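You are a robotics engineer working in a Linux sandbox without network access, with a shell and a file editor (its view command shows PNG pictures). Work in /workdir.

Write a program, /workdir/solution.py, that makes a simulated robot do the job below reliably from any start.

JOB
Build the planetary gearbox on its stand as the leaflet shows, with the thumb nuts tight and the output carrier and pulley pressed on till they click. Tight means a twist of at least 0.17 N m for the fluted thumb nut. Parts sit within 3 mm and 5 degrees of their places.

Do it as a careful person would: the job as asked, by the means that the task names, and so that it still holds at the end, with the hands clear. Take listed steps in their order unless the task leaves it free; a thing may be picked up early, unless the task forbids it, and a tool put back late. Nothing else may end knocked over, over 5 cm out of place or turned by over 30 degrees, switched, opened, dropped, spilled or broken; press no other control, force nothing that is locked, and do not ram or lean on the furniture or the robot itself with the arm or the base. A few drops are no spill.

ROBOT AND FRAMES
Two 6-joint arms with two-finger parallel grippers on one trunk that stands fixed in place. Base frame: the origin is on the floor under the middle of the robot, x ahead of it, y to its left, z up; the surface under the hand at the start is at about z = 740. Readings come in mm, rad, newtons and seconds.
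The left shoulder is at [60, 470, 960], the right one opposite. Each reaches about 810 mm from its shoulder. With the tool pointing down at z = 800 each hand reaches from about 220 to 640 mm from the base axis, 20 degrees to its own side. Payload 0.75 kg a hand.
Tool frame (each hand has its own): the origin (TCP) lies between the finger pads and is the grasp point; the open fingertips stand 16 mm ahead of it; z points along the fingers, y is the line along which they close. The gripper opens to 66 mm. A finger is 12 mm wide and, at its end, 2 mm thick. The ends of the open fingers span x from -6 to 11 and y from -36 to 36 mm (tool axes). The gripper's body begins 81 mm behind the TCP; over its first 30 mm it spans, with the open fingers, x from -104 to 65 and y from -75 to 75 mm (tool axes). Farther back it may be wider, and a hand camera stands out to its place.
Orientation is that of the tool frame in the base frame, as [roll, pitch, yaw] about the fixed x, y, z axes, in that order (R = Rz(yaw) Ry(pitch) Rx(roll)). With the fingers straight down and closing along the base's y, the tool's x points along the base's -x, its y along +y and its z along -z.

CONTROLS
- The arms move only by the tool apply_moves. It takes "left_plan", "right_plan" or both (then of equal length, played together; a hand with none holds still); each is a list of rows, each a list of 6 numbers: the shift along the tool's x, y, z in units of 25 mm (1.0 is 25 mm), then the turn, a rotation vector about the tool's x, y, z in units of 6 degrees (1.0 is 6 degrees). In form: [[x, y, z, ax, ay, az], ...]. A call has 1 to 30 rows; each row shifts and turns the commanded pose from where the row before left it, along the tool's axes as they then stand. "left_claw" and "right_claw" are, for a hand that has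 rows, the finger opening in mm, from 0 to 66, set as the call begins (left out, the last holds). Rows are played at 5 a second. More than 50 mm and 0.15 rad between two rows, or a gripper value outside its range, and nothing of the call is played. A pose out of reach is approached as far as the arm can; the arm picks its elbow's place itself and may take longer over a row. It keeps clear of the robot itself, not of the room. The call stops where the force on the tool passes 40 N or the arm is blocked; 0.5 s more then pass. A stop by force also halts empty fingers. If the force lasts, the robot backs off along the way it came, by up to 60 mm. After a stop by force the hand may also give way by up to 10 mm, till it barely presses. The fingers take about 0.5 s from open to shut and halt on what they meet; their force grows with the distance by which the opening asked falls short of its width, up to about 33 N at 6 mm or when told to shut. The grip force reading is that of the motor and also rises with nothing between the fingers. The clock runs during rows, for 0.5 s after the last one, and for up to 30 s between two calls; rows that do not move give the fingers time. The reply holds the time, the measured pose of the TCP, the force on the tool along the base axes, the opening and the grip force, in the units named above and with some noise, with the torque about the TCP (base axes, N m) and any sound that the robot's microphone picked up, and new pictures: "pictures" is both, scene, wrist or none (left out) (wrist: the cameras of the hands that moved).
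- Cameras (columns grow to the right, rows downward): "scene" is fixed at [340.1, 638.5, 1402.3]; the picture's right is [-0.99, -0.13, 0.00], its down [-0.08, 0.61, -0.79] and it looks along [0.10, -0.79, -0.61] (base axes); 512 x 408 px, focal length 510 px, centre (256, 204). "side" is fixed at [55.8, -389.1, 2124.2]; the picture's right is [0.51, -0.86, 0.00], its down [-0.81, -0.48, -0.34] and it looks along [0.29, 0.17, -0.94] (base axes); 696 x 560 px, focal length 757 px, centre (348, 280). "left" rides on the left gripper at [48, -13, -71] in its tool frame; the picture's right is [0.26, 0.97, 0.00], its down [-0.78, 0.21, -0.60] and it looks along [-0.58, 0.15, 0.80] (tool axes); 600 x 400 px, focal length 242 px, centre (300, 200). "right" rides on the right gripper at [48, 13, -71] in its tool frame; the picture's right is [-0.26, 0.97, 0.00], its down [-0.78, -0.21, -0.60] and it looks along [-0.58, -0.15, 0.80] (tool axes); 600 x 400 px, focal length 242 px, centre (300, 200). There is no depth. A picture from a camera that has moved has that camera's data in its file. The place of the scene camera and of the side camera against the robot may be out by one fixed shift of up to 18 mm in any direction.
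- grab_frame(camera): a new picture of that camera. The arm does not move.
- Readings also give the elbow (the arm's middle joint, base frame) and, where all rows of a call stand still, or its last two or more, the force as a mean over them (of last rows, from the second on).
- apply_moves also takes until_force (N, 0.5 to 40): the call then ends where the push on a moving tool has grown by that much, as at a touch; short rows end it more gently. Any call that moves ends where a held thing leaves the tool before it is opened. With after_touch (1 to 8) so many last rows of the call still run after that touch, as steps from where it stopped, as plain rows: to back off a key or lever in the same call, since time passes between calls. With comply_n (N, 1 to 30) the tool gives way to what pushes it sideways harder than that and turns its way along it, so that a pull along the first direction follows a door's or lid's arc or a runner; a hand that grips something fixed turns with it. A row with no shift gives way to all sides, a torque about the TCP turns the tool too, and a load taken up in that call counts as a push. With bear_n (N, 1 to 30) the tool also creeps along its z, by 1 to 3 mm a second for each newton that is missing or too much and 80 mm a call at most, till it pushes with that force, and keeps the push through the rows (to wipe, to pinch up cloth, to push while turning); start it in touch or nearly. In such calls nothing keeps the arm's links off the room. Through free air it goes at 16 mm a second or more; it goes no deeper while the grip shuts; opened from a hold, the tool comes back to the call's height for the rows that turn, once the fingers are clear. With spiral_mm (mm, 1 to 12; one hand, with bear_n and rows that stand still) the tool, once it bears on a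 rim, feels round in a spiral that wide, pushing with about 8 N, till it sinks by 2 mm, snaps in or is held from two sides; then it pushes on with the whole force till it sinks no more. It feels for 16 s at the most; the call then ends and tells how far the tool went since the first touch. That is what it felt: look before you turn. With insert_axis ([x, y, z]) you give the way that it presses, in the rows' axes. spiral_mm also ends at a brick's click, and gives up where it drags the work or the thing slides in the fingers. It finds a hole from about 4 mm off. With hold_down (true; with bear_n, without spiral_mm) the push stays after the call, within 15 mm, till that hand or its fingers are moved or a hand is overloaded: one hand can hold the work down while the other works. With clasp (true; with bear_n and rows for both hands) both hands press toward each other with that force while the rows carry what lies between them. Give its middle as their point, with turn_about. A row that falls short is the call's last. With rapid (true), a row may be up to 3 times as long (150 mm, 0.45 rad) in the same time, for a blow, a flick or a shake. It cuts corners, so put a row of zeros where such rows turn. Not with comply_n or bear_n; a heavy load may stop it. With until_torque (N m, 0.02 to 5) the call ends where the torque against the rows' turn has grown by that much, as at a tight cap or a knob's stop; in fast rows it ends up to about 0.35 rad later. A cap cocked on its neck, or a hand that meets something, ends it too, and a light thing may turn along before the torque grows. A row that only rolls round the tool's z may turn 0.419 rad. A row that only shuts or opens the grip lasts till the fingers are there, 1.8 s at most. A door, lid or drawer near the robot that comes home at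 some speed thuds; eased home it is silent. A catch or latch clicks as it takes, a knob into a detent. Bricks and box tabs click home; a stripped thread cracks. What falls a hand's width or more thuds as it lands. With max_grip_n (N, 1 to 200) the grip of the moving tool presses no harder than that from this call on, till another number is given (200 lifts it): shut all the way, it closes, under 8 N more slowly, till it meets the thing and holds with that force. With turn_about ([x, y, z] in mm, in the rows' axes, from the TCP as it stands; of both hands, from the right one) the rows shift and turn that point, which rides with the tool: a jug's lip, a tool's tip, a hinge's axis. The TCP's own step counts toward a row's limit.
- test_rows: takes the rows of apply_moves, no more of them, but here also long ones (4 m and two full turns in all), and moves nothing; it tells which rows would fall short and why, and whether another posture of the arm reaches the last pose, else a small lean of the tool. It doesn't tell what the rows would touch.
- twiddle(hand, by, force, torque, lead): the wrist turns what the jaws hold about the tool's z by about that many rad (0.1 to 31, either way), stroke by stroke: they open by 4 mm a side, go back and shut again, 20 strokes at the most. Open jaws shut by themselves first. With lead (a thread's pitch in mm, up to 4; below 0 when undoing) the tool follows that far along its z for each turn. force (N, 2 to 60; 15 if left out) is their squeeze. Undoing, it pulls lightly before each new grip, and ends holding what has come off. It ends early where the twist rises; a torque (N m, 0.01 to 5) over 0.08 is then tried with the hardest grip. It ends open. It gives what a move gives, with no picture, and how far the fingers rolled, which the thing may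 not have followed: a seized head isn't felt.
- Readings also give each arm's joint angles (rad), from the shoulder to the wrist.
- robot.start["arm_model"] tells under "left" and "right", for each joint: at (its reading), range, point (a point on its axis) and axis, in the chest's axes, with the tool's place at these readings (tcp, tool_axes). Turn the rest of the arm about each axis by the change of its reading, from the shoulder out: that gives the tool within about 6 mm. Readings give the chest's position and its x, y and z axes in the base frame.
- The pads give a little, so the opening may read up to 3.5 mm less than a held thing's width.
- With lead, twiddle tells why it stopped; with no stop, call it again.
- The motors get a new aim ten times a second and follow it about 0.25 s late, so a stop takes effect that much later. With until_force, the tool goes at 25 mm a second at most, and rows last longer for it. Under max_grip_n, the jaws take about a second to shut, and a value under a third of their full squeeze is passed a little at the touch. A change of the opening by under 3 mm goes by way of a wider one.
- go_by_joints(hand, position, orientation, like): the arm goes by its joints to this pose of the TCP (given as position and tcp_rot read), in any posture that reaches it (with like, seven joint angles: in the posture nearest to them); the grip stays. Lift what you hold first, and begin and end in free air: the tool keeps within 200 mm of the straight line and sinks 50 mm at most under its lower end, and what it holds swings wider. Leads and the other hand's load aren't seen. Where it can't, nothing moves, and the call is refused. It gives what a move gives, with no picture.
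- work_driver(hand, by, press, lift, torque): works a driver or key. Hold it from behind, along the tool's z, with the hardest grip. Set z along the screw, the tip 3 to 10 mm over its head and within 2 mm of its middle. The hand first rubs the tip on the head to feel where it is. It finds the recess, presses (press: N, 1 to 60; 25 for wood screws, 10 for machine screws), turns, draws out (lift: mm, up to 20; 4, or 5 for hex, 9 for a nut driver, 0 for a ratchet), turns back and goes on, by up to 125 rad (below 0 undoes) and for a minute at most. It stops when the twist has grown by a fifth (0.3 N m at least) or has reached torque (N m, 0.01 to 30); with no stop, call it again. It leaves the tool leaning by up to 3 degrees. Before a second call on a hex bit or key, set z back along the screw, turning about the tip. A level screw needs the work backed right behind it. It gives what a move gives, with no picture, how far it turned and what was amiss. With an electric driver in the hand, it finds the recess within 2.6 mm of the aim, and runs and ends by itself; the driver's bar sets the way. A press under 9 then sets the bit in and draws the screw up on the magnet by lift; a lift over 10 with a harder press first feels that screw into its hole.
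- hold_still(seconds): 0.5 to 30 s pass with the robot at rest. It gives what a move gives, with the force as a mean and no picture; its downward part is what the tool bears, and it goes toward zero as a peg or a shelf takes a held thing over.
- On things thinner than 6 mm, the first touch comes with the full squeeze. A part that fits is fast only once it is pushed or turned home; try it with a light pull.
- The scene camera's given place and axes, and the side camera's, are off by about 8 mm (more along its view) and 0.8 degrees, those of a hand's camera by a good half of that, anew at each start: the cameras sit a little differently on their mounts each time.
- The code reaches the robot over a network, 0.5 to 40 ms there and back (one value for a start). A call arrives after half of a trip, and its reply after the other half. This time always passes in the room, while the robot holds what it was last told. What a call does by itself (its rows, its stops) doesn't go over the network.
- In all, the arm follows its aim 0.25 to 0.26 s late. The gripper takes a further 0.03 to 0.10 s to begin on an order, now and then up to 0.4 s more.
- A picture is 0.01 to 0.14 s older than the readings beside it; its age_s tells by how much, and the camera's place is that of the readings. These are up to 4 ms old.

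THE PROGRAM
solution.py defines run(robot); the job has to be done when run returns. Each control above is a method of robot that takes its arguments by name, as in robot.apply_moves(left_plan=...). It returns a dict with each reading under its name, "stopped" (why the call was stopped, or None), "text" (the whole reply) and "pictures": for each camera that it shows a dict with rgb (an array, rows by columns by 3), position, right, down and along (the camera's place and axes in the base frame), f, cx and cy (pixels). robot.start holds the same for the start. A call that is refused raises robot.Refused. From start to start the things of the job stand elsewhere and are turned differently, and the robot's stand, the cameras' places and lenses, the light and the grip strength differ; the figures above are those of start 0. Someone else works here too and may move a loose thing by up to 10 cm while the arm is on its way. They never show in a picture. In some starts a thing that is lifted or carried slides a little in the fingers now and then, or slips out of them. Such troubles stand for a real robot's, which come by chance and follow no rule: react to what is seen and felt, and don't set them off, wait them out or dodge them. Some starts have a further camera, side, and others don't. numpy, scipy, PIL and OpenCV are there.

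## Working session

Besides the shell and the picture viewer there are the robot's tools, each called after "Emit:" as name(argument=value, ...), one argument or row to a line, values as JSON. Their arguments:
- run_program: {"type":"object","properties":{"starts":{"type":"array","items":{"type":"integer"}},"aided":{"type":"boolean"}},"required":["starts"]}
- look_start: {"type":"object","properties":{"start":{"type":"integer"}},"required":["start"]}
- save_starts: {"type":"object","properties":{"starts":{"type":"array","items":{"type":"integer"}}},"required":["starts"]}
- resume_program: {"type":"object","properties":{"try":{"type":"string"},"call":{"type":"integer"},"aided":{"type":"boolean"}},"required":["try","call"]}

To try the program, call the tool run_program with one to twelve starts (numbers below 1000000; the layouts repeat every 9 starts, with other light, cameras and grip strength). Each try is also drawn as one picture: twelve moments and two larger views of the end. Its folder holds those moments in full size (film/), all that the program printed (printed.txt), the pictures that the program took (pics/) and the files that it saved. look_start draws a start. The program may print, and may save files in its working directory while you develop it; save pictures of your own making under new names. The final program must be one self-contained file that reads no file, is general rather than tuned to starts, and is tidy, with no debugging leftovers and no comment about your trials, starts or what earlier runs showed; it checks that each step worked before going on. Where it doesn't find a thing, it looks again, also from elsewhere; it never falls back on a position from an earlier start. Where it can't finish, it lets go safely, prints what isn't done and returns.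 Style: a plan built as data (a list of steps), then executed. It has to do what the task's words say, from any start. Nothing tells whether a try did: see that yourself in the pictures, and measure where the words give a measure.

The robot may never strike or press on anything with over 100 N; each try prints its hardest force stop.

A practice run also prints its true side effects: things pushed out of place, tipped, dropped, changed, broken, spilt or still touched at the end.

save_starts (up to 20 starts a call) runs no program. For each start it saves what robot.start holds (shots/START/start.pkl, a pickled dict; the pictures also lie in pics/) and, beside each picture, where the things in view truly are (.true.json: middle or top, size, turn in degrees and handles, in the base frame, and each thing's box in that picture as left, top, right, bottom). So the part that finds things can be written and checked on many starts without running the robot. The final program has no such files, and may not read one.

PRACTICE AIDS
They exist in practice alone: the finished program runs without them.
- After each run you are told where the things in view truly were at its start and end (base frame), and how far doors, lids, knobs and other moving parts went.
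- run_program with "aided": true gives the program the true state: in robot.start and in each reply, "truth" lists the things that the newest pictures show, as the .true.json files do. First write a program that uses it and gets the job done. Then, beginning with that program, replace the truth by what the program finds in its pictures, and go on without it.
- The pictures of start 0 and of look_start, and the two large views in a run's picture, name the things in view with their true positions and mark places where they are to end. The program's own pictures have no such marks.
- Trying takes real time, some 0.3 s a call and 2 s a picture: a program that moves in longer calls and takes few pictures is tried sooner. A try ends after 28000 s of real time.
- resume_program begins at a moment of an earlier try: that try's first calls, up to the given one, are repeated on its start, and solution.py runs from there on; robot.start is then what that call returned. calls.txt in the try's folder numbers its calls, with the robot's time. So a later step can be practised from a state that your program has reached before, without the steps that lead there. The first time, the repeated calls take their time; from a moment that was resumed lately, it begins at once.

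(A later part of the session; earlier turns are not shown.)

```bash
cd /workdir && wc -l src/* && cat src/10_geometry* src/40_gripper* src/50_arm* | head -700
```

```text
   109 src/10_geometry.py
   166 src/20_shapes.py
    63 src/25_parts.py
   190 src/30_vision.py
    91 src/40_gripper.py
   255 src/50_arm.py
   165 src/60_map.py
   158 src/65_finding.py
   128 src/67_locating.py
   215 src/70_planner.py
   277 src/80_scout.py
   581 src/90_builder.py
  2398 total
from collections import namedtuple
from contextlib import suppress
from itertools import product

import cv2
import numpy as np
from scipy.ndimage import distance_transform_edt, gaussian_filter, map_coordinates, maximum_filter
from scipy.spatial import ConvexHull
from scipy.spatial.transform import Rotation

UP = np.array([0.0, 0.0, 1.0])
TABLE = 740.0


# ---------------------------------------------------------------- frames

def rot_y(a):
    c, s = np.cos(a), np.sin(a)
    return np.array([[c, 0, s], [0, 1, 0], [-s, 0, c]])


def rot_z(a):
    c, s = np.cos(a), np.sin(a)
    return np.array([[c, -s, 0], [s, c, 0], [0, 0, 1]])


def frame(place=(0, 0, 0), axes=None):
    """A rigid pose as a 4 x 4 matrix."""
    T = np.eye(4)
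    T[:3, 3] = place
    if axes is not None:
        T[:3, :3] = axes
    return T


def upright(x, y, z, yaw=0.0):
    return frame((x, y, z), rot_z(yaw))


def inv(T):
    return frame(-T[:3, :3].T @ T[:3, 3], T[:3, :3].T)


def carry(T, points):
    return np.asarray(points, float) @ T[:3, :3].T + T[:3, 3]


def from_twist(v):
    """The pose of a shift (mm) and a rotation vector (rad)."""
    return frame(v[:3], cv2.Rodrigues(np.array(v[3:], float))[0])


def to_twist(T):
    return np.r_[T[:3, 3], Rotation.from_matrix(T[:3, :3]).as_rotvec()]


def adjoint(T):
    """Takes a small twist from the frame T into the frame that T is given in."""
    R = T[:3, :3]
    return np.block([[R, np.cross(T[:3, 3], R.T).T], [np.zeros((3, 3)), R]])


def shifted(T, by):
    return frame(T[:3, 3] + by, T[:3, :3])


def yaw_of(T):
    return np.arctan2(T[1, 0] - T[0, 1], T[0, 0] + T[1, 1])


def tilt_of(T):
    return np.arccos(np.clip(T[2, 2], -1, 1))


def levelled(T):
    return upright(*T[:3, 3], yaw_of(T))


def wrap(angle, period=2 * np.pi):
    return (angle + period / 2) % period - period / 2


def norm(v):
    return np.linalg.norm(v, axis=-1)


def unit(v):
    return v / np.maximum(norm(v), 1e-9)[..., None]


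def turn_between(a, b):
    """The least rotation that takes one direction to another."""
    return cv2.Rodrigues(unit(np.cross(a, b)) * angle_between(a, b))[0]


def angle_between(a, b):
    return np.arccos(np.clip((a * b).sum(-1), -1, 1))


def turned_about(point, R):
    """The motion that turns about a point."""
    return frame(point - R @ point, R)


def variances(*spreads):
    return np.diag(np.square(spreads))


rad, deg = np.radians, np.degrees


# ---------------------------------------------------------------- the gripper, in its tool frame

TIP = np.array([0.5, 0.0, 16.4])       # the wedge-shaped fingers pinch with their end edges
OPEN, EMPTY = 66.0, 1.5                # the widest gap, and the least that shows something between the fingers
FINGER_EDGES = np.array([[8.47, 0.04, 16.6, -0.74, -0.17, 16.33], [-3.04, 0.17, 13.55, -25.31, 6.34, -47.68],
                         [0.83, 2.03, -2.04, -18.25, 7.22, -55.25], [1.81, 2.04, -3.16, 9.89, 6.29, -44.03],
                         [7.73, 3.55, 14.73, 18.7, 26.34, -38.87]]).reshape(-1, 2, 3)
# Each block is two level rectangles: x from, x to, y from, y to, z.
FINGER_BLOCKS = [((-2, 8.5, 0, 2.6, 16.4), (-22, 19, 5.6, 26, -38)), ((-22, 27, 5.6, 27, -38), (-30, 27, 8, 27, -81))]
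BODY_BLOCKS = [((-25, 25, -75, 75, -81), (-25, 25, -75, 75, -111)), ((25, 65, -28, 28, -66), (25, 65, -28, 28, -95)),
               ((-104, -62, -24, 24, -101), (-116, -25, -24, 24, -127)), ((-35, 35, -35, 35, -111), (-35, 35, -35, 35, -230))]


def block_skin(block, spacing):
    """Points all over a block's surface."""
    front, back = np.array(block, float)
    spans = np.maximum(front[[1, 3]] - front[[0, 2]], back[[1, 3]] - back[[0, 2]])
    counts = [int(s / spacing) + 2 for s in (*spans, front[4] - back[4])]
    a, b, c = np.meshgrid(*(np.linspace(0, 1, n) for n in counts), indexing="ij")
    skin = (a % 1 == 0) | (b % 1 == 0) | (c % 1 == 0)
    a, b, box = a[skin], b[skin], front + c[skin][:, None] * (back - front)
    return np.c_[box[:, 0] + a * (box[:, 1] - box[:, 0]), box[:, 2] + b * (box[:, 3] - box[:, 2]), box[:, 4]]


FINGER_SKIN = np.vstack([block_skin(FINGER_BLOCKS[0], 3.0), block_skin(FINGER_BLOCKS[1], 6.0)])
BODY_SKIN = np.vstack([block_skin(block, 8.0) for block in BODY_BLOCKS])
FINGER_FACES = [np.unique(ConvexHull(block_skin(block, 1000)).equations.round(4), axis=0) for block in FINGER_BLOCKS]


def both_fingers(points, gap):
    one = points + [0, gap / 2, 0]
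    return np.vstack([one, one * [1, -1, 1]])


def gripper_skin(gap):
    return np.vstack([both_fingers(FINGER_SKIN, gap), BODY_SKIN])


def berth(skin):
    """How much room to leave under these points of the gripper, as the hand may lean a little otherwise than planned."""
    return np.minimum(0.06 * norm(skin[:, ::2] - TIP[::2]), 7)


def fingers_hide(points, eye, gap, margin=0.8):
    """Which points the fingers hide from the eye, all in the tool frame."""
    hidden = np.zeros(len(points), bool)
    for side in (1, -1):
        p, e = (np.asarray(v) * [1, side, 1] - [0, gap / 2, 0] for v in (points, eye))
        for faces in FINGER_FACES:
            closing = (p - e) @ faces[:, :3].T
            t = (margin - faces[:, 3] - faces[:, :3] @ e) / (closing + 1e-9)
            hidden |= np.where(closing < 0, t, 0).max(1) < np.minimum(np.where(closing < 0, 1, t).min(1), 1)
    return hidden


def finger_edges(gap):
    counts = (8, 40, 30, 20, 36)
    points = np.vstack([a + (b - a) * np.linspace(0.08, 0.9, n)[:, None] for (a, b), n in zip(FINGER_EDGES, counts)])
    along = FINGER_EDGES[:, 1] - FINGER_EDGES[:, 0]
    return both_fingers(points, gap), both_fingers(np.repeat(along / norm(along)[:, None], counts, 0), 0)


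def find_mount(view):
    """The camera's true pose in the tool frame, from where it sees the fingers, and the share of edges found."""
    given = inv(view.arm.nominal(view.q)) @ view.pose
    points, tangents = finger_edges(view.gap)
    local = carry(inv(given), points[::2])
    normals, _ = image_normals(view, local, tangents[::2] @ given[:3, :3])
    maps = np.stack([cv2.GaussianBlur(m, (0, 0), 2.0) for m in view.strength()])
    shifts = np.mgrid[-12:12.1:1, -12:12.1:1, -21:21.1:1.5].reshape(3, -1).T
    uv = view.pixels(local - shifts[:, None])
    u, v = np.moveaxis(np.clip(np.round(uv).astype(int), 0, np.array(maps.shape[:0:-1]) - 1), -1, 0)
    view.pose = given @ frame(shifts[(maps[direction_of(normals), v, u] * view.inside(uv)).mean(1).argmax()])
    seen = view.inside(view.project(points), 6)
    fit = Fit([(view, points[seen], tangents[seen])], view.pose, variances(4, 4, 6, 0.007, 0.007, 0.007))
    return view.pose @ inv(from_twist(fit.twist)), fit.share


def leaning(tip, heading, lean):
    """The tool pose with its TIP at this point, the fingers level with each other and pointing down and toward
    the heading. The camera is then uppermost and, at a lean of 36 degrees, looks straight down."""
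    axes = rot_z(heading) @ rot_y(-lean) @ np.diag([1.0, -1.0, -1.0])
    return frame(np.asarray(tip, float) - axes @ TIP, axes)


def stance(T):
    """The tip, heading and lean of a tool pose."""
    heading = np.arctan2(T[0, 1], -T[1, 1])
    return carry(T, TIP), heading, np.arctan2(T[0, 2] * np.cos(heading) + T[1, 2] * np.sin(heading), -T[2, 2])


# ---------------------------------------------------------------- an arm

UPPER_ARM, ELBOW_OFFSET, FOREARM, HAND = np.hypot(300, 60), np.arctan2(60, 300), 300.0, 199.7
LOWEST = np.array([-3.0, -1.75, ELBOW_OFFSET + 0.26, -2.95, -1.75, -2.95])
HIGHEST = np.array([3.0, 1.19, 3.0, 2.95, 2.1, 2.95])
STRAIGHT_WRIST = 0.2
SAG = np.array([0, -0.016, -0.002, 0, 0, 0])              # aim less joint angle, in the middle of the play
PLAY = np.array([0.0015, 0.014, 0.005, 0.002, 0.002, 0.002])
NO_LAG = np.zeros(6)
CRUISE = TABLE + 165                                      # the fingertips' height over everything on the table


def chain(q):
    """The tool pose as seen from the shoulder, and the axis and a point of each joint."""
    turret = rot_z(q[0])
    forearm = turret @ rot_y(q[1] + q[2])
    wrist = forearm @ rot_z(q[3])
    tool = wrist @ rot_y(q[4]) @ rot_z(q[5])
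    elbow = UPPER_ARM * (turret @ rot_y(q[1] + ELBOW_OFFSET))[:, 2]
    centre = elbow + FOREARM * forearm[:, 2]
    axes = np.array([UP, turret[:, 1], turret[:, 1], forearm[:, 2], wrist[:, 1], tool[:, 2]])
    return frame(centre + HAND * tool[:, 2], tool), axes, np.array([0 * UP, 0 * UP, elbow, centre, centre, centre])


def joints_for(T):
    """The inverse of chain, with the elbow up and the forearm always rolled to the same side."""
    centre = T[:3, 3] - HAND * T[:3, 2]
    span = norm(centre)
    bend = np.arccos(np.clip((span ** 2 - UPPER_ARM ** 2 - FOREARM ** 2) / (2 * UPPER_ARM * FOREARM), -1, 1))
    q0, q2 = np.arctan2(centre[1], centre[0]), bend + ELBOW_OFFSET
    q1 = np.arccos(centre[2] / span) - np.arctan2(FOREARM * np.sin(bend), UPPER_ARM + FOREARM * np.cos(bend)) - ELBOW_OFFSET
    M = (rot_z(q0) @ rot_y(q1 + q2)).T @ T[:3, :3]
    way = 1 if M[1, 2] > 0 else -1
    return np.array([q0, q1, q2, np.arctan2(way * M[1, 2], way * M[0, 2]), way * np.arccos(np.clip(M[2, 2], -1, 1)),
                     np.arctan2(way * M[2, 1], -way * M[2, 0])])


def nearest_twin(q, near):
    """Of the two wrist postures that give the same pose, the one nearer to a given one."""
    twins = near + wrap(np.array([q, q + [0, 0, 0, np.pi, -2 * q[4], np.pi]]) - near)
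    return twins[norm(twins - near).argmin()]


def jacobian(q, point=np.zeros(3)):
    """How a point of the tool shifts and turns (base axes) with each joint."""
    T, axes, places = chain(q)
    return np.r_[np.cross(axes, carry(T, point) - places).T, axes.T]


def to_spare(q):
    """How far each joint is from its limits, and the wrist from being straight."""
    spare = np.minimum(q - LOWEST, HIGHEST - q)
    spare[4] = min(spare[4], abs(q[4]) - STRAIGHT_WRIST)
    return spare


class Mishap(Exception):
    """This attempt has failed, but another may work."""


class Arm:
    """One arm: its readings, what it was last told, and how it truly differs from its readings."""
    # The spread of self.errors: joint offsets, droop of four joints, the shoulder's place, the camera's mount.
    SPREAD = np.r_[[0.04] * 6, [0.02] * 4, 2, 2, 4, [0.4] * 3, [0.003] * 3]

    def __init__(self, robot, side):
        self.robot, self.side = robot, side
        self.signs = np.array([-1, 1, 1, -1, 1, -1]) if side == "left" else np.ones(6)
        self.shoulder = np.array(robot.start["chest position"]) + [60, 470 if side == "left" else -470, 0]
        self.errors, self.mount, self.play = np.zeros(len(self.SPREAD)), None, np.zeros(6)
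        self.usual_share = 0.66         # of a part's edges, this hand's camera makes out so many
        self.sounds = []
        self.load = np.zeros((0, 3))    # points of what it carries
        self.read(robot.start)
        self.aim = self.q

    # ---- geometry

    def nominal(self, q):
        return shifted(chain(q)[0], self.shoulder)

    def bent(self, q, errors):
        """By how much the links stand off from the joint readings."""
        T, axes, places = chain(q)
        levers = np.cross(axes[1:5], carry(T, [0, 0, -100]) - places[1:5])[:, 2] / 1000
        return errors[:6] + np.r_[0, errors[6:10] * levers, 0]

    def tool(self, q=None, errors=None):
        q, errors = self.q if q is None else q, self.errors if errors is None else errors
        return shifted(self.nominal(q + self.bent(q, errors)), errors[10:13])

    def eye(self, errors=None):
        return self.mount @ from_twist((self.errors if errors is None else errors)[13:])

    def solve(self, T, near=None):
        """The joint readings for a tool pose: in the usual posture, or with the wrist as near as can be to a given one."""
        q = joints_for(shifted(T, -self.shoulder - self.errors[10:13]))
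        q = q if near is None else nearest_twin(q, near)
        return q - self.bent(q, self.errors)

    def bearing(self, point):
        return np.arctan2(point[1] - self.shoulder[1], point[0] - self.shoulder[0])

    # ---- talking to the robot

    def read(self, reply):
        get = lambda name: np.array(reply[f"{self.side}_{name}"], float)
        q = get("joint angles")[[0, 1, 3, 4, 5, 6]] * self.signs
        T, told = self.nominal(q), Rotation.from_euler("xyz", get("tcp_rot"))
        miss = np.r_[get("position") - T[:3, 3], (told * Rotation.from_matrix(T[:3, :3].T)).as_rotvec(), np.zeros(6)]
        weights = 1 / np.r_[[0.07] * 3, [0.0005] * 9]
        self.q = q + np.linalg.lstsq(np.r_[jacobian(q), np.eye(6)] * weights[:, None], miss * weights, rcond=None)[0]
        self.force = get("mean force" if f"{self.side}_mean force" in reply else "contact_force")
        self.torque, self.gap, self.reply = get("torque"), float(get("finger_gap")), reply
        if reply.get("heard"):
            self.sounds.append(str(reply["heard"]))

    def push(self):
        """How hard the tool bears down, going by the shoulder's torque, in which friction shows least."""
        J = jacobian(self.q)[:, 1]
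        return J @ np.r_[self.force, 1000 * self.torque] / J[2]

    def twist(self, point):
        """The torque that the tool bears about the upright through a point."""
        return self.torque[2] + np.cross(self.tool()[:3, 3] - point, self.force)[2] / 1000

    def heard(self, *words):
        return any(word in sound for word in words for sound in self.sounds)

    def note_aim(self, aim):
        self.play = np.clip(self.play + (aim - self.aim) / PLAY, -1, 1)
        self.aim = aim

    def send(self, aims, claw=None, **options):
        """Plays these joint aims as rows, after the fingers have moved. Returns whether all of them were played."""
        rows, last = [self.aim] * (claw is not None), self.aim
        for aim in np.clip(aims, LOWEST - 0.13, HIGHEST + 0.1):
            speed = np.max([abs(jacobian(q) @ (aim - last)) for q in np.linspace(last, aim, 5)], 0)
            count = int(max(norm(speed[:3]) / 40, norm(speed[3:]) / 0.12, abs(aim - last).max() / 0.2)) + 1
            rows += list(np.linspace(last, aim, count + 1)[1:])
            last = aim
        if claw is not None:
            options[self.side + "_claw"] = float(np.clip(claw, 0, OPEN))
        for part in np.array_split(rows, (len(rows) + 29) // 30):
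            poses = [self.nominal(q) for q in (self.aim, *part)]
            plan = [(to_twist(inv(a) @ b) / np.repeat([25, rad(6)], 3)).tolist() for a, b in zip(poses, poses[1:])]
            self.read(self.robot.apply_moves(**{self.side + "_plan": plan}, **options))
            for aim in part:
                self.note_aim(aim)
            if self.reply.get("heard"): say("HEARD", self.reply.get("heard"))  # dev
            stopped = self.reply["stopped"] or "short" in self.reply["text"]
            if stopped:
                say("STOP", self.side, self.reply["stopped"], [l[-70:] for l in self.reply["text"].split("\n") if "short" in l], F(self.q, 2))  # dev
                self.note_aim(self.q)
            if len(self.load) and self.gap < EMPTY:
                self.unload()
                raise Mishap("it has slipped out of the fingers")
            if stopped:
                return False
        return True

    def unload(self):
        self.load = np.zeros((0, 3))

    def rest(self, rows=2, **options):
        return self.send([self.aim] * rows, **options)

    # ---- motion

    def lag(self):
        """The shift and turn (base axes) by which the tool trails its aim, beyond the usual sag and play."""
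        aimed, got = chain(self.aim - SAG - PLAY * self.play)[0], chain(self.q)[0]
        return np.r_[aimed[:3, 3] - got[:3, 3], to_twist(aimed @ inv(got))[3:]]

    def follow(self, goals, lag=None, **options):
        """Goes through these joint angles, allowing for play, and for the lag that there is now unless one is given."""
        ahead, aims, play = from_twist(self.lag() if lag is None else lag), [], self.play
        for q, step in zip(goals, np.diff([self.q, *goals], axis=0)):
            play = np.clip(play + step / 0.002, -1, 1)
            if lag is not NO_LAG:
                T = chain(q)[0]
                q = nearest_twin(joints_for(frame(T[:3, 3] + ahead[:3, 3], ahead[:3, :3] @ T[:3, :3])), q)
            aims.append(q + SAG + PLAY * play)
        return self.send(aims, **options)

    def relax(self, lag):
        """Stops pushing against whatever the tool touches, given the lag that it had in free air."""
        self.follow([self.q] * 2, lag)

    def line(self, goal, step=25.0, **options):
        start = self.tool()
        turn, shift = to_twist(inv(start) @ goal)[3:], goal[:3, 3] - start[:3, 3]
        count = int(max(norm(shift) / step, norm(turn) / 0.1)) + 1
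        path = [self.q]
        for t in np.linspace(0, 1, count + 1)[1:]:
            path.append(self.solve(shifted(start @ from_twist(np.r_[0, 0, 0, turn * t]), shift * t), path[-1]))
        return self.follow(path[1:], **options)

    def too_low(self, T):
        """By how much the gripper at T, or its load, is too low to pass over everything on the table."""
        lowest = [carry(T, points)[:, 2].min(initial=np.inf) for points in (gripper_skin(self.gap), self.load)]
        return max(0, CRUISE - 5 - lowest[0], CRUISE - 48 - lowest[1])

    def rise(self):
        for _ in range(3):
            short = self.too_low(self.tool())
            if short < 10 or self.line(shifted(self.tool(), UP * (short + 5))):
                break

    def travel(self, goal, **options):
        """Goes by the joints from one pose at cruising height to another, without dipping between them.
        The forearm only rolls while the wrist is bent. Where the wrist is straight the arm may falter, and goes on."""
        for _ in range(6):
            end = self.solve(shifted(goal, UP * self.too_low(goal)))
            path = np.linspace(self.q, end, int(max(abs(end - self.q) / [0.06, 0.06, 0.1, 0.15, 0.08, 0.15])) + 2)[1:]
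            rolls = np.cumsum(np.r_[abs(path[:-1, 4]) > STRAIGHT_WRIST, 1])
            path[:, 3::2] = self.q[3::2] + (rolls / rolls[-1])[:, None] * (end - self.q)[3::2]
            for q in path[:-1]:
                T = self.tool(q)
                q[1] -= self.too_low(T) / norm(T[:2, 3] - self.shoulder[:2])
            if self.follow(path, NO_LAG, **options):
                return

    def nudge(self, shift, turn=np.zeros(3), point=TIP, **options):
        """One small move of a point of the tool, which leaves the sticky shoulder alone where that will do."""
        weights = 1 / np.array([0.15, 0.15, 0.6, 0.007, 0.007, 0.007])
        J, want = jacobian(self.q, point) * weights[:, None], np.r_[shift, turn] * weights

        def best(free):
            A = J * free
            dq = np.linalg.solve(A.T @ A + np.eye(6) / 0.05 ** 2, A.T @ want)
            return dq, norm(A @ dq - want)

        dq, _ = best(np.ones(6))
        if dq[1] * self.play[1] < 0.8 * abs(dq[1]):
            spared, miss = best(np.array([1, 0, 1, 1, 1, 1]))
            dq = spared if miss < 1.5 else dq
        way = np.sign(dq) * (abs(dq) > 0.0003)
        return self.send([self.aim + dq + 0.75 * PLAY * (way - self.play * abs(way))] * 2, **options)

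    def miss(self, goal, point=TIP):
        """The shift of the point and the turn that would bring the tool to the goal."""
        T = self.tool()
        return carry(goal, point) - carry(T, point), Rotation.from_matrix(goal[:3, :3] @ T[:3, :3].T).as_rotvec()

    def settle(self, goal, across=0.5, upward=1.0, point=TIP, tries=8):
        """Nudges the tool till it is this near to the goal."""
        for _ in range(tries):
            shift, turn = self.miss(goal, point)
            if norm(shift[:2]) < across and abs(shift[2]) < upward and norm(turn) < 0.02:
                return True
            self.nudge(0.85 * shift, 0.85 * turn, point)
        return False
```

```bash
cd /workdir && cat src/20_shapes* src/25_parts* src/30_vision*
```

```text
# ---------------------------------------------------------------- shapes
# An outline is a function of x, y that is negative inside; a part is a stack of extruded outlines.

def disc(r, x0=0.0, y0=0.0):
    return lambda x, y: np.hypot(x - x0, y - y0) - r


def plate(half_x, half_y, corner=0.0, x0=0.0):
    def outline(x, y):
        a, b = abs(x - x0) - half_x + corner, abs(y) - half_y + corner
        return np.hypot(np.maximum(a, 0), np.maximum(b, 0)) + np.minimum(np.maximum(a, b), 0) - corner
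    return outline


def turned(outline, angle):
    c, s = np.cos(angle), np.sin(angle)
    return lambda x, y: outline(c * x + s * y, c * y - s * x)


def join(*outlines):
    return lambda x, y: np.min([o(x, y) for o in outlines], 0)


def both(*outlines):
    return lambda x, y: np.max([o(x, y) for o in outlines], 0)


def cut(outline, *holes):
    return lambda x, y: np.maximum(outline(x, y), -join(*holes)(x, y))


def around(count, outline):
    """So many copies of an outline that lies about the x axis."""
    def copies(x, y):
        a, r = wrap(np.arctan2(y, x), 2 * np.pi / count), np.hypot(x, y)
        return outline(r * np.cos(a), r * np.sin(a))
    return copies


def toothed(count, radii, half_widths):
    """A gear with a tooth on the x axis, from the tooth's half width at some radii."""
    def tooth(x, y):
        return np.maximum(abs(y) - np.interp(x, radii, half_widths), x - radii[-1])
    return join(disc(radii[0]), around(count, tooth))


class Shape:
    """A solid with the edges that a camera can see on it."""
    CELL = 0.2

    def __init__(self, layers, marks=(), size=30.0, turns=0, spacing=1.0):
        self.layers, self.turns, self.spacing, self.size = layers, turns, spacing, size
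        self.period = 2 * np.pi / turns if turns else 0.0
        self.top = max(z1 for _, z1, _ in layers)
        axis = np.arange(-size, size + self.CELL, self.CELL)
        x, y = np.meshgrid(axis, axis, indexing="ij")
        heights = np.arange(-1, self.top + 1, self.CELL / 2) + self.CELL / 4
        self.plan, self.storeys = np.zeros(x.shape, np.uint16), np.zeros(len(heights), np.uint16)
        self.walls, rims, relief, underside = [], [], np.zeros(x.shape), np.full(x.shape, np.inf)
        for k, (z0, z1, outline) in enumerate(layers):
            inside = outline(x, y) < 0
            self.plan[inside] |= 1 << k
            relief[inside], underside[inside] = np.maximum(relief[inside], z1), np.minimum(underside[inside], z0)
            self.storeys[(heights > z0) & (heights < z1)] |= 1 << k
            for points, normals in self.loops(outline, inside):
                self.walls.append((z0, z1, points, normals))
                rims += [self.rim(points, normals, z, True) for z in (z0, z1)]
        for z, outline in marks:
            rims += [self.rim(p, n, z, False) for p, n in self.loops(outline, outline(x, y) < 0)]
        self.rims = np.vstack(rims)
        self.relief, below = (np.stack([x, y, z], -1)[::3, ::3][relief[::3, ::3] > 0] for z in (relief, underside))
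        sides = [np.c_[p, np.full(len(p), z)] for z0, z1, p, _ in self.walls for z in np.arange(z0, z1, 1.0)]
        self.cloud = np.vstack([self.relief, below, *sides])
        self.hull = self.cloud[ConvexHull(self.cloud.round(1)).vertices]
        volumes = [((self.plan >> k & 1).sum() * (z1 - z0), (z0 + z1) / 2) for k, (z0, z1, _) in enumerate(layers)]
        self.middle = UP * sum(volume * z for volume, z in volumes) / sum(volume for volume, _ in volumes)
        self.radius = max(norm(points).max() for _, _, points, _ in self.walls)
        self.reversible = len(layers) == 1

    def loops(self, outline, inside):
        """The outline's closed curves as points with outward normals."""
        for contour in cv2.findContours(inside.astype(np.uint8), cv2.RETR_LIST, cv2.CHAIN_APPROX_NONE)[0]:
            step = max(1, min(int(self.spacing / self.CELL), len(contour) // 20))
            p = contour[::step, 0, ::-1] * self.CELL - self.size
            for _ in range(3):
                g = np.stack([outline(*(p + d).T) - outline(*(p - d).T) for d in 0.02 * np.eye(2)], 1) / 0.04
                p = p - g * (outline(*p.T) / np.maximum(norm(g) ** 2, 0.3))[:, None]
            yield p, g / np.maximum(norm(g), 1e-6)[:, None]

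    def rim(self, points, normals, z, creases_only):
        """Rows of point, tangent and the direction into free air, along a level edge."""
        P, N = np.c_[points, np.full(len(points), z)], np.c_[normals, np.zeros(len(points))]
        sides = np.stack([a * N + b * UP for a in (-1, 1) for b in (-1, 1)])
        free = ~self.solid(P + 0.3 * sides)
        out = (sides * free[..., None]).sum(0)
        keep = (free.sum(0) % 2 == 1) if creases_only else norm(out) > 0
        return np.c_[P, np.cross(UP, N), out / np.maximum(norm(out), 1e-6)[:, None]][keep]

    def solid(self, p):
        i = np.clip(((p[..., :2] + self.size) / self.CELL + 0.5).astype(np.int32), 0, len(self.plan) - 1)
        k = np.clip(((p[..., 2] + 1) * (2 / self.CELL)).astype(np.int32), 0, len(self.storeys) - 1)
        return (self.plan[i[..., 0], i[..., 1]] & self.storeys[k]) > 0

    def depth(self, down):
        """How far the shape reaches below its middle, with this direction (or these) of its own frame downward."""
        return (down @ (self.hull - self.middle).T).max(-1)

    def topple(self, down):
        """The direction that ends up downward, when the shape is let go on a flat table."""
        for step in np.geomspace(0.04, 0.002, 150):
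            foot = self.hull[(down @ self.hull.T).argmax(-1)] - self.middle
            lever = foot - down * (foot * down).sum(-1, keepdims=True)
            down = unit(down - step * unit(lever))
        return down

    def rested(self, T):
        """The pose in which the shape comes to rest on the table, from T."""
        down = self.topple(-T[2, :3])
        R = T[:3, :3] @ turn_between(down, -T[2, :3])
        return self.face_up(frame(np.r_[carry(T, self.middle)[:2], TABLE + self.depth(down)] - R @ self.middle, R))

    def face_up(self, T):
        """Of two poses that look alike, the one that is nearer to upright."""
        return T @ frame(self.top * UP, rot_y(np.pi)) if self.reversible and T[2, 2] < 0 else T

    def heights(self, T):
        """Of the shape's lowest and highest point, at T."""
        z = carry(T, self.hull)[:, 2]
        return z.min(), z.max()

    def edges(self, eye):
        """The level edges, and the upright ones that bound the walls as seen from the eye."""
        rows = [self.rims]
        for z0, z1, p, n in self.walls:
            facing = ((eye[:2] - p) * n).sum(1)
            heights = np.arange(z0 + 0.6, z1 - 0.3, self.spacing)
            for i in np.flatnonzero(facing * np.roll(facing, 1) < 0):
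                j = i - 1
                w = facing[j] / (facing[j] - facing[i])
                at, out = p[j] + w * (p[i] - p[j]), n[j] + w * (n[i] - n[j])
                if n[i] @ n[j] < 0.85:
                    ends = np.array([n[i], n[j]])
                    if abs(np.linalg.det(ends)) > 0.3:
                        at = np.linalg.solve(ends, [n[i] @ p[i], n[j] @ p[j]])
                edge = np.tile(np.r_[at, 0, UP, out / max(norm(out), 1e-6), 0], (len(heights), 1))
                edge[:, 2] = heights
                rows.append(edge)
        return np.vstack(rows)

    def hides(self, points, eye):
        """Which of the points (in this shape's frame) the solid hides from the eye."""
        ray = eye - points
        length = norm(ray)
        ray = ray / length[:, None] + 1e-9
        r = self.radius + 0.5
        a, b = (np.array([-r, -r, 0]) - points) / ray, (np.array([r, r, self.top]) - points) / ray
        enter, leave = np.maximum(np.minimum(a, b).max(1), 0), np.minimum(np.maximum(a, b).min(1), length)
        hidden, near = np.zeros(len(points), bool), np.flatnonzero(leave > enter)
        if len(near):
            steps = np.linspace(0, 1, int(min((leave - enter)[near].max() / 0.8, 90)) + 3, dtype=np.float32) ** 1.3
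            t = (enter[near, None] + (leave - enter)[near, None] * steps).astype(np.float32)
            along = points[near, None].astype(np.float32) + ray[near, None].astype(np.float32) * t[..., None]
            hidden[near] = self.solid(along).any(1)
        return hidden


# ---------------------------------------------------------------- the parts, each standing on z = 0 about its own axis

STUD_CIRCLE, PIN_CIRCLE = 50.0, 24.0

# pinch, width: the height of the fingertips on the part, and its width there.
# seat, entry: the height over the table of the part's underside when it is home, and where it first meets its guide.
# clear: how far over its seat the fingers are still sure to be clear. let_go: from where it is left to slide home.
# leeway: by how much more it may seem to stand high, and yet be past the last edge that it can catch on.
Fitting = namedtuple("Fitting", "pinch width seat entry clear let_go leeway", defaults=[0.0, 0.0, 3.2])
FITTING = {"motor": Fitting(46.0, 4.8, 6.0, 15.7),
           "ring": Fitting(16.5, 9.4, 44.0, 101.0),
           "carrier": Fitting(20.0, 6.8, 49.1, 67.5),
           "sun": Fitting(14.5, 14.6, 54.3, 67.5, clear=2.5, let_go=2.5),
           "planet": Fitting(14.5, 14.6, 54.3, 79.5, clear=4.5, let_go=4.5),
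           "output": Fitting(32.0, 9.9, 73.2, 79.5),
           "bridge": Fitting(30.0, 35.6, 65.4, 102.0),
           "nut": Fitting(7.5, 23.0, 92.2, 101.0, clear=6.2, let_go=6.2, leeway=1.6),
           "bearing": Fitting(5.5, 25.5, 95.3, 123.0, clear=4.0, let_go=1.5, leeway=2.5),
           "collar": Fitting(4.0, 16.8, 103.2, 123.0),
           "pulley": Fitting(6.0, 28.0, 112.0, 123.0)}


def make_shapes():
    lugs = lambda r: around(3, disc(r, STUD_CIRCLE))
    arms = around(3, plate((STUD_CIRCLE + 8) / 2, 8, 7.99, (STUD_CIRCLE + 8) / 2))
    pins = lambda r: around(4, disc(r, PIN_CIRCLE))
    square = turned(plate(24.6, 24.6, 7.9), np.pi / 4)
    chamfered = lambda across: both(plate(21.12, 21.12), turned(plate(across, across), np.pi / 4))
    teeth = toothed(12, (9.47, 11.3, 12.0, 13.0, 13.65), (1.48, 1.37, 1.27, 0.85, 0.4))
    inner_teeth = turned(toothed(36, (34.85, 38.57), (2.58, 0.76)), rad(5))
    housing = join(disc(44.2), arms)
    flutes = lambda x, y: np.hypot(x, y) - 11.33 - 0.6 * (1 - 2 * abs(np.sin(4 * np.arctan2(y, x))) ** 1.3)
    screws = lambda x, y: np.hypot(abs(x) - 56.3, abs(y) - 52.6) - 2.3
    tube = lambda outer, bore: cut(disc(outer), disc(bore))
    gear = lambda bore: Shape([(0, 9.8, cut(teeth, disc(bore))), (9.8, 18.6, tube(7.32, bore))],
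                              size=15, turns=12, spacing=0.6)
    return {
        "stand": Shape([(0, 5.8, plate(66, 62, 10.7)), (5.8, 15.7, cut(plate(25.4, 25.4), plate(21.45, 21.45))),
                        (5.8, 43.9, lugs(7.3)), (43.9, 101, lugs(2.55))], [(5.8, screws)],
                       size=70, turns=1, spacing=1.6),
        "motor": Shape([(0, 8.9, chamfered(26.9)), (8.9, 29.6, chamfered(25.1)),
                        (29.6, 37.8, cut(chamfered(26.9), turned(around(4, disc(1.2, 21.9)), np.pi / 4))),
                        (37.8, 39.6, disc(10.9)), (39.6, 61.3, disc(2.4))],
                       [(z, chamfered(26.9)) for z in (8.9, 29.6)], size=24, turns=4),
        "ring": Shape([(0, 4.8, cut(housing, disc(11.6), lugs(3.3))), (4.8, 20.9, cut(housing, inner_teeth, lugs(3.3)))],
                      size=60, turns=3, spacing=1.2),
        "carrier": Shape([(0, 4.9, cut(square, disc(2.55))), (4.9, 30.4, pins(3.4))], size=33, turns=4),
        "sun": gear(2.57),
        "planet": gear(3.53),
        "output": Shape([(0, 6.9, cut(square, pins(3.6))), (6.9, 49.6, disc(4.93))], size=33, turns=4),
        "bridge": Shape([(0, 19.8, cut(lugs(7.8), lugs(3.3))),
                         (19.8, 25.8, cut(join(arms, disc(17.8)), lugs(3.3), disc(6.2))),
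                         (25.8, 29.9, tube(17.8, 6.2)), (29.9, 35.3, tube(17.8, 13.0))], size=60, turns=3, spacing=1.2),
        "nut": Shape([(0, 3.6, tube(7.4, 3.2)), (3.6, 14.7, cut(flutes, disc(3.2)))], [(14.7, disc(4.46))],
                     size=14, turns=8, spacing=0.6),
        "bearing": Shape([(0, 7.85, tube(12.9, 5.45))], [(z, disc(r)) for z in (0, 7.85) for r in (7.65, 10.7)],
                         size=14, spacing=0.7),
        "collar": Shape([(0, 7.3, tube(8.4, 5.25))], size=10, spacing=0.6),
        "pulley": Shape([(0, 5.2, tube(8.5, 5.1)), (5.2, 6.5, tube(14, 5.1)), (6.5, 14.7, tube(11.5, 5.1)),
                         (14.7, 15.8, tube(14, 5.1))], size=15, spacing=0.7),
    }


# ---------------------------------------------------------------- fitting shapes to pictures

class View:
    """One picture from a hand's camera. Its pose (camera to world) is our latest belief."""

    def __init__(self, arm):
        picture = arm.reply["pictures"][arm.side]
        self.arm, self.q, self.gap = arm, arm.q, arm.gap
        self.rgb, self.f = picture["rgb"], picture["f"]
        self.centre = np.array([picture["cx"], picture["cy"]]) - 0.5
        axes = np.array([picture["right"], picture["down"], picture["along"]], float).T
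        self.pose = frame(picture["position"], Rotation.from_matrix(axes).as_matrix())
        level = max(np.percentile(self.rgb[::4, ::4].max(2), 75), 40)
        self.tone = cv2.GaussianBlur(np.sqrt((self.rgb.astype(np.float32) + 6) / np.float32(level)), (0, 0), 0.6)
        self._strength = None

    def clear(self, points):
        """Which points (world) are in the picture and not behind a finger."""
        local = carry(inv(self.pose), points)
        keep, eye = self.inside(self.pixels(local)) & (local[:, 2] > 15), self.arm.eye()
        keep[keep] = ~fingers_hide(carry(eye, local[keep]), eye[:3, 3], self.gap)
        return keep

    def pixels(self, in_camera):
        return self.f * in_camera[..., :2] / np.maximum(in_camera[..., 2:], 1.0) + self.centre

    def project(self, points):
        return self.pixels(carry(inv(self.pose), points))

    def on_level(self, uv, z):
        """Where the rays through these pixels meet the height z."""
        uv = np.asarray(uv, float)
        ray = np.concatenate([(uv - self.centre) / self.f, np.ones(uv.shape[:-1] + (1,))], -1) @ self.pose[:3, :3].T
        return self.pose[:3, 3] + ray * ((z - self.pose[2, 3]) / np.minimum(ray[..., 2:], -1e-3))

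    def inside(self, uv, margin=3):
        return ((uv > margin) & (uv < np.array(self.rgb.shape[1::-1]) - 1 - margin)).all(-1)

    def sample(self, image, uv):
        return cv2.remap(image, uv.astype(np.float32), None, cv2.INTER_LINEAR, borderMode=cv2.BORDER_REPLICATE)

    def strength(self):
        """How much of an edge there is at each pixel, for each of eight directions of its normal."""
        if self._strength is None:
            gx, gy = (cv2.Sobel(self.tone, cv2.CV_32F, *d) / 8 for d in ((1, 0), (0, 1)))
            xx, yy, xy = (gx * gx).sum(2), (gy * gy).sum(2), (gx * gy).sum(2)
            size, angle = np.sqrt(xx + yy), np.arctan2(2 * xy, xx - yy) / 2
            size = size * size / (size * size + 0.03 ** 2)
            maps = [size * np.cos(angle - np.float32(k * np.pi / 8)) ** 8 for k in range(8)]
            self._strength = np.stack([cv2.GaussianBlur(m, (0, 0), 1.2) - cv2.blur(m, (15, 15)) for m in maps])
        return self._strength


def visible_edges(view, shape, T, others=(), limit=700):
    """Points and tangents (world) of the edges in sight on a shape at T. others: the (shape, pose) in the way."""
    eye = view.pose[:3, 3]
    e = shape.edges(carry(inv(T), eye))
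    e = e[::int(len(e) / (2.5 * limit)) + 1]
    rows = np.c_[carry(T, e[:, :3]), e[:, 3:6] @ T[:3, :3].T, e[:, 6:] @ T[:3, :3].T]
    rows = rows[view.clear(rows[:, :3])]
    for solid, pose in [(shape, T), *others]:
        back = inv(pose)
        rows = rows[~solid.hides(carry(back, rows[:, :3] + 0.4 * rows[:, 6:]), carry(back, eye))]
    return rows[:, :3], rows[:, 3:6]


def image_normals(view, local, tangents):
    along = tangents[:, :2] - local[:, :2] * tangents[:, 2:] / local[:, 2:]
    length = norm(along)
    return np.c_[-along[:, 1], along[:, 0]] / np.maximum(length, 1e-6)[:, None], length


def direction_of(normals):
    return np.round(np.arctan2(normals[:, 1], normals[:, 0]) / (np.pi / 8)).astype(int) % 8


def best_shift(view, points, tangents, reach):
    """The shift in pixels that lays these edges best onto the picture's, and how well."""
    if len(points) < 12:
        return np.zeros(2), -1.0
    step = len(points) // 260 + 1
    back = inv(view.pose)
    local = carry(back, points[::step])
    normals, _ = image_normals(view, local, tangents[::step] @ back[:3, :3].T)
    kind = direction_of(normals)
    maps = view.strength()
    total = np.zeros((2 * reach + 1, 2 * reach + 1), np.float32)
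    height, width = maps.shape[1:]
    for k, (u, v) in zip(kind, np.round(view.pixels(local)).astype(int)):
        u0, u1, v0, v1 = max(u - reach, 0), min(u + reach + 1, width), max(v - reach, 0), min(v + reach + 1, height)
        if u1 > u0 and v1 > v0:
            total[v0 - v + reach:v1 - v + reach, u0 - u + reach:u1 - u + reach] += maps[k, v0:v1, u0:u1]
    v, u = np.unravel_index(total.argmax(), total.shape)
    return np.array([u - reach, v - reach], float), float(total.max() / len(kind))


class EdgeSearch:
    """The picture's edges that lie across model edges, within some pixels of them."""

    def __init__(self, view, local, tangents, reach):
        self.view, self.origin = view, view.pixels(local)
        self.normals, length = image_normals(view, local, tangents)
        self.weight = np.minimum(length, 1.0)
        offsets = np.arange(-reach - 1, reach + 1.01, 0.5)
        line = self.origin[:, None] + self.normals[:, None] * offsets[:, None]
        side = self.normals[:, None, ::-1] * [1, -1]
        profile = sum(view.sample(view.tone, line + s * side) for s in (-1, 0, 1)) / 3
        slope = norm(profile[:, 2:] - profile[:, :-2])
        before, here, after = slope[:, :-2], slope[:, 1:-1], slope[:, 2:]
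        self.offsets = offsets[2:-2] + 0.25 * np.clip((before - after) / np.minimum(before - 2 * here + after, -1e-6), -1, 1)
        self.strength = ((here > before) & (here >= after)) * here ** 2 / (here ** 2 + 0.035 ** 2)

    def pull(self, local, blur):
        """For each point: the pixels to its edge, the trust in it, and pixels per mm of its motion."""
        now = ((self.view.pixels(local) - self.origin) * self.normals).sum(1)
        gap = self.offsets - now[:, None]
        w = self.strength * np.exp(-0.5 * (gap / blur) ** 2)
        total = w.sum(1)
        slope = np.c_[self.normals, -(self.normals * local[:, :2]).sum(1) / local[:, 2]] * self.view.f / local[:, 2:]
        return (w * gap).sum(1) / (total + 1e-9), self.weight * total / (total + 0.25), slope


class Fit:
    """Lays edges onto those of one or more pictures by a small rigid motion, given in the pivot's frame with a prior
    covariance. sights: a view with its edge points and tangents (world), for each picture.
    Holds that motion, its information matrix, and the count and share of edge points that met an edge."""

    def __init__(self, sights, pivot, prior, start=np.zeros(6), blurs=(2.5, 1.8, 1.2, 0.9, 0.7)):
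        back, motion, stiffness = inv(pivot), from_twist(start), np.linalg.inv(prior)
        sights = [(view, inv(view.pose) @ pivot, carry(back, p), t @ back[:3, :3].T) for view, p, t in sights]
        for round_, blur in enumerate(blurs):
            if round_ % 2 == 0:
                searches = [EdgeSearch(view, carry(T @ motion, p), t @ (T @ motion)[:3, :3].T, int(2.5 * blur + 1.5))
                            for view, T, p, t in sights]
            for _ in range(3):
                pulls = []
                for search, (_, to_camera, points, _) in zip(searches, sights):
                    moved = carry(motion, points)
                    gap, trust, slope = search.pull(carry(to_camera, moved), blur)
                    slope = slope @ to_camera[:3, :3]
                    pulls.append((gap, trust, np.c_[slope, np.cross(moved - motion[:3, 3], slope)]))
                gap, trust, J = map(np.concatenate, zip(*pulls))
                w = trust * 0.5 / blur ** 2
                self.information = J.T @ (J * w[:, None])
                step = np.linalg.solve(self.information + stiffness, J.T @ (w * gap) - stiffness @ to_twist(motion))
                motion = frame(motion[:3, 3] + step[:3], from_twist(step)[:3, :3] @ motion[:3, :3])
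        self.twist, self.pose = to_twist(motion), pivot @ motion
        self.count = float((trust * (abs(gap) < 0.8)).sum())
        self.share = self.count / sum(search.weight.sum() for search in searches)
        self.surprise = float(np.sqrt(self.twist @ stiffness @ self.twist))


def yaw_guesses(shape, farthest):
    """Turns about the shape's axis up to this angle, so close together that no tooth is taken for its neighbour."""
    step = min(0.13, 3 / shape.radius)
    count = int(min(farthest, shape.period / 2) / step)
    return [np.r_[np.zeros(5), step * k] for k in range(-count, count + 1)]


def match(view, shape, T, prior, others=(), guesses=(np.zeros(6),), farthest=45):
    """The best Fit of a shape expected at T, from some first guesses of its motion. None where it is out of sight."""
    middle = np.array([0, 0, shape.top / 2])
    image = lambda twist: view.project(carry(T @ from_twist(twist), middle))
    G = np.stack([image(d) - image(-d) for d in 0.001 * np.eye(6)], 1) / 0.002
    spread = G @ prior @ G.T + np.eye(2)
    reach = int(max(3 * np.sqrt(np.linalg.eigvalsh(spread)[1]), 3))
    gain, starts = prior @ G.T @ np.linalg.inv(spread), []
    for guess in guesses:
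        shift, score = best_shift(view, *visible_edges(view, shape, T @ from_twist(guess), others, 260), min(reach, farthest))
        starts.append((score, guess + gain @ shift))
    fits = []
    for _, start in sorted(starts, key=lambda s: -s[0])[:2 + len(starts) // 8]:
        for blurs in ((3.5, 2.5, 1.8, 1.2),) * (reach > 8) + ((1.8, 1.2, 0.9, 0.7),):
            back = T @ inv(T @ from_twist(start))
            points, tangents = visible_edges(view, shape, T @ from_twist(start), others)
            if len(points) < 25:
                break
            fit = Fit([(view, carry(back, points), tangents @ back[:3, :3].T)], T, prior, start, blurs)
            start = fit.twist
        else:
            fits.append(fit)
    return max(fits, key=lambda fit: fit.share, default=None)


def agreement(views, shape, T):
    """The mean share of its edges that some pictures show of a shape at T."""
    fits = [match(view, shape, T, variances(1, 1, 1, 0.005, 0.005, 0.01), farthest=3) for view in views]
    return np.mean([fit.share if fit else 0 for fit in fits])
```

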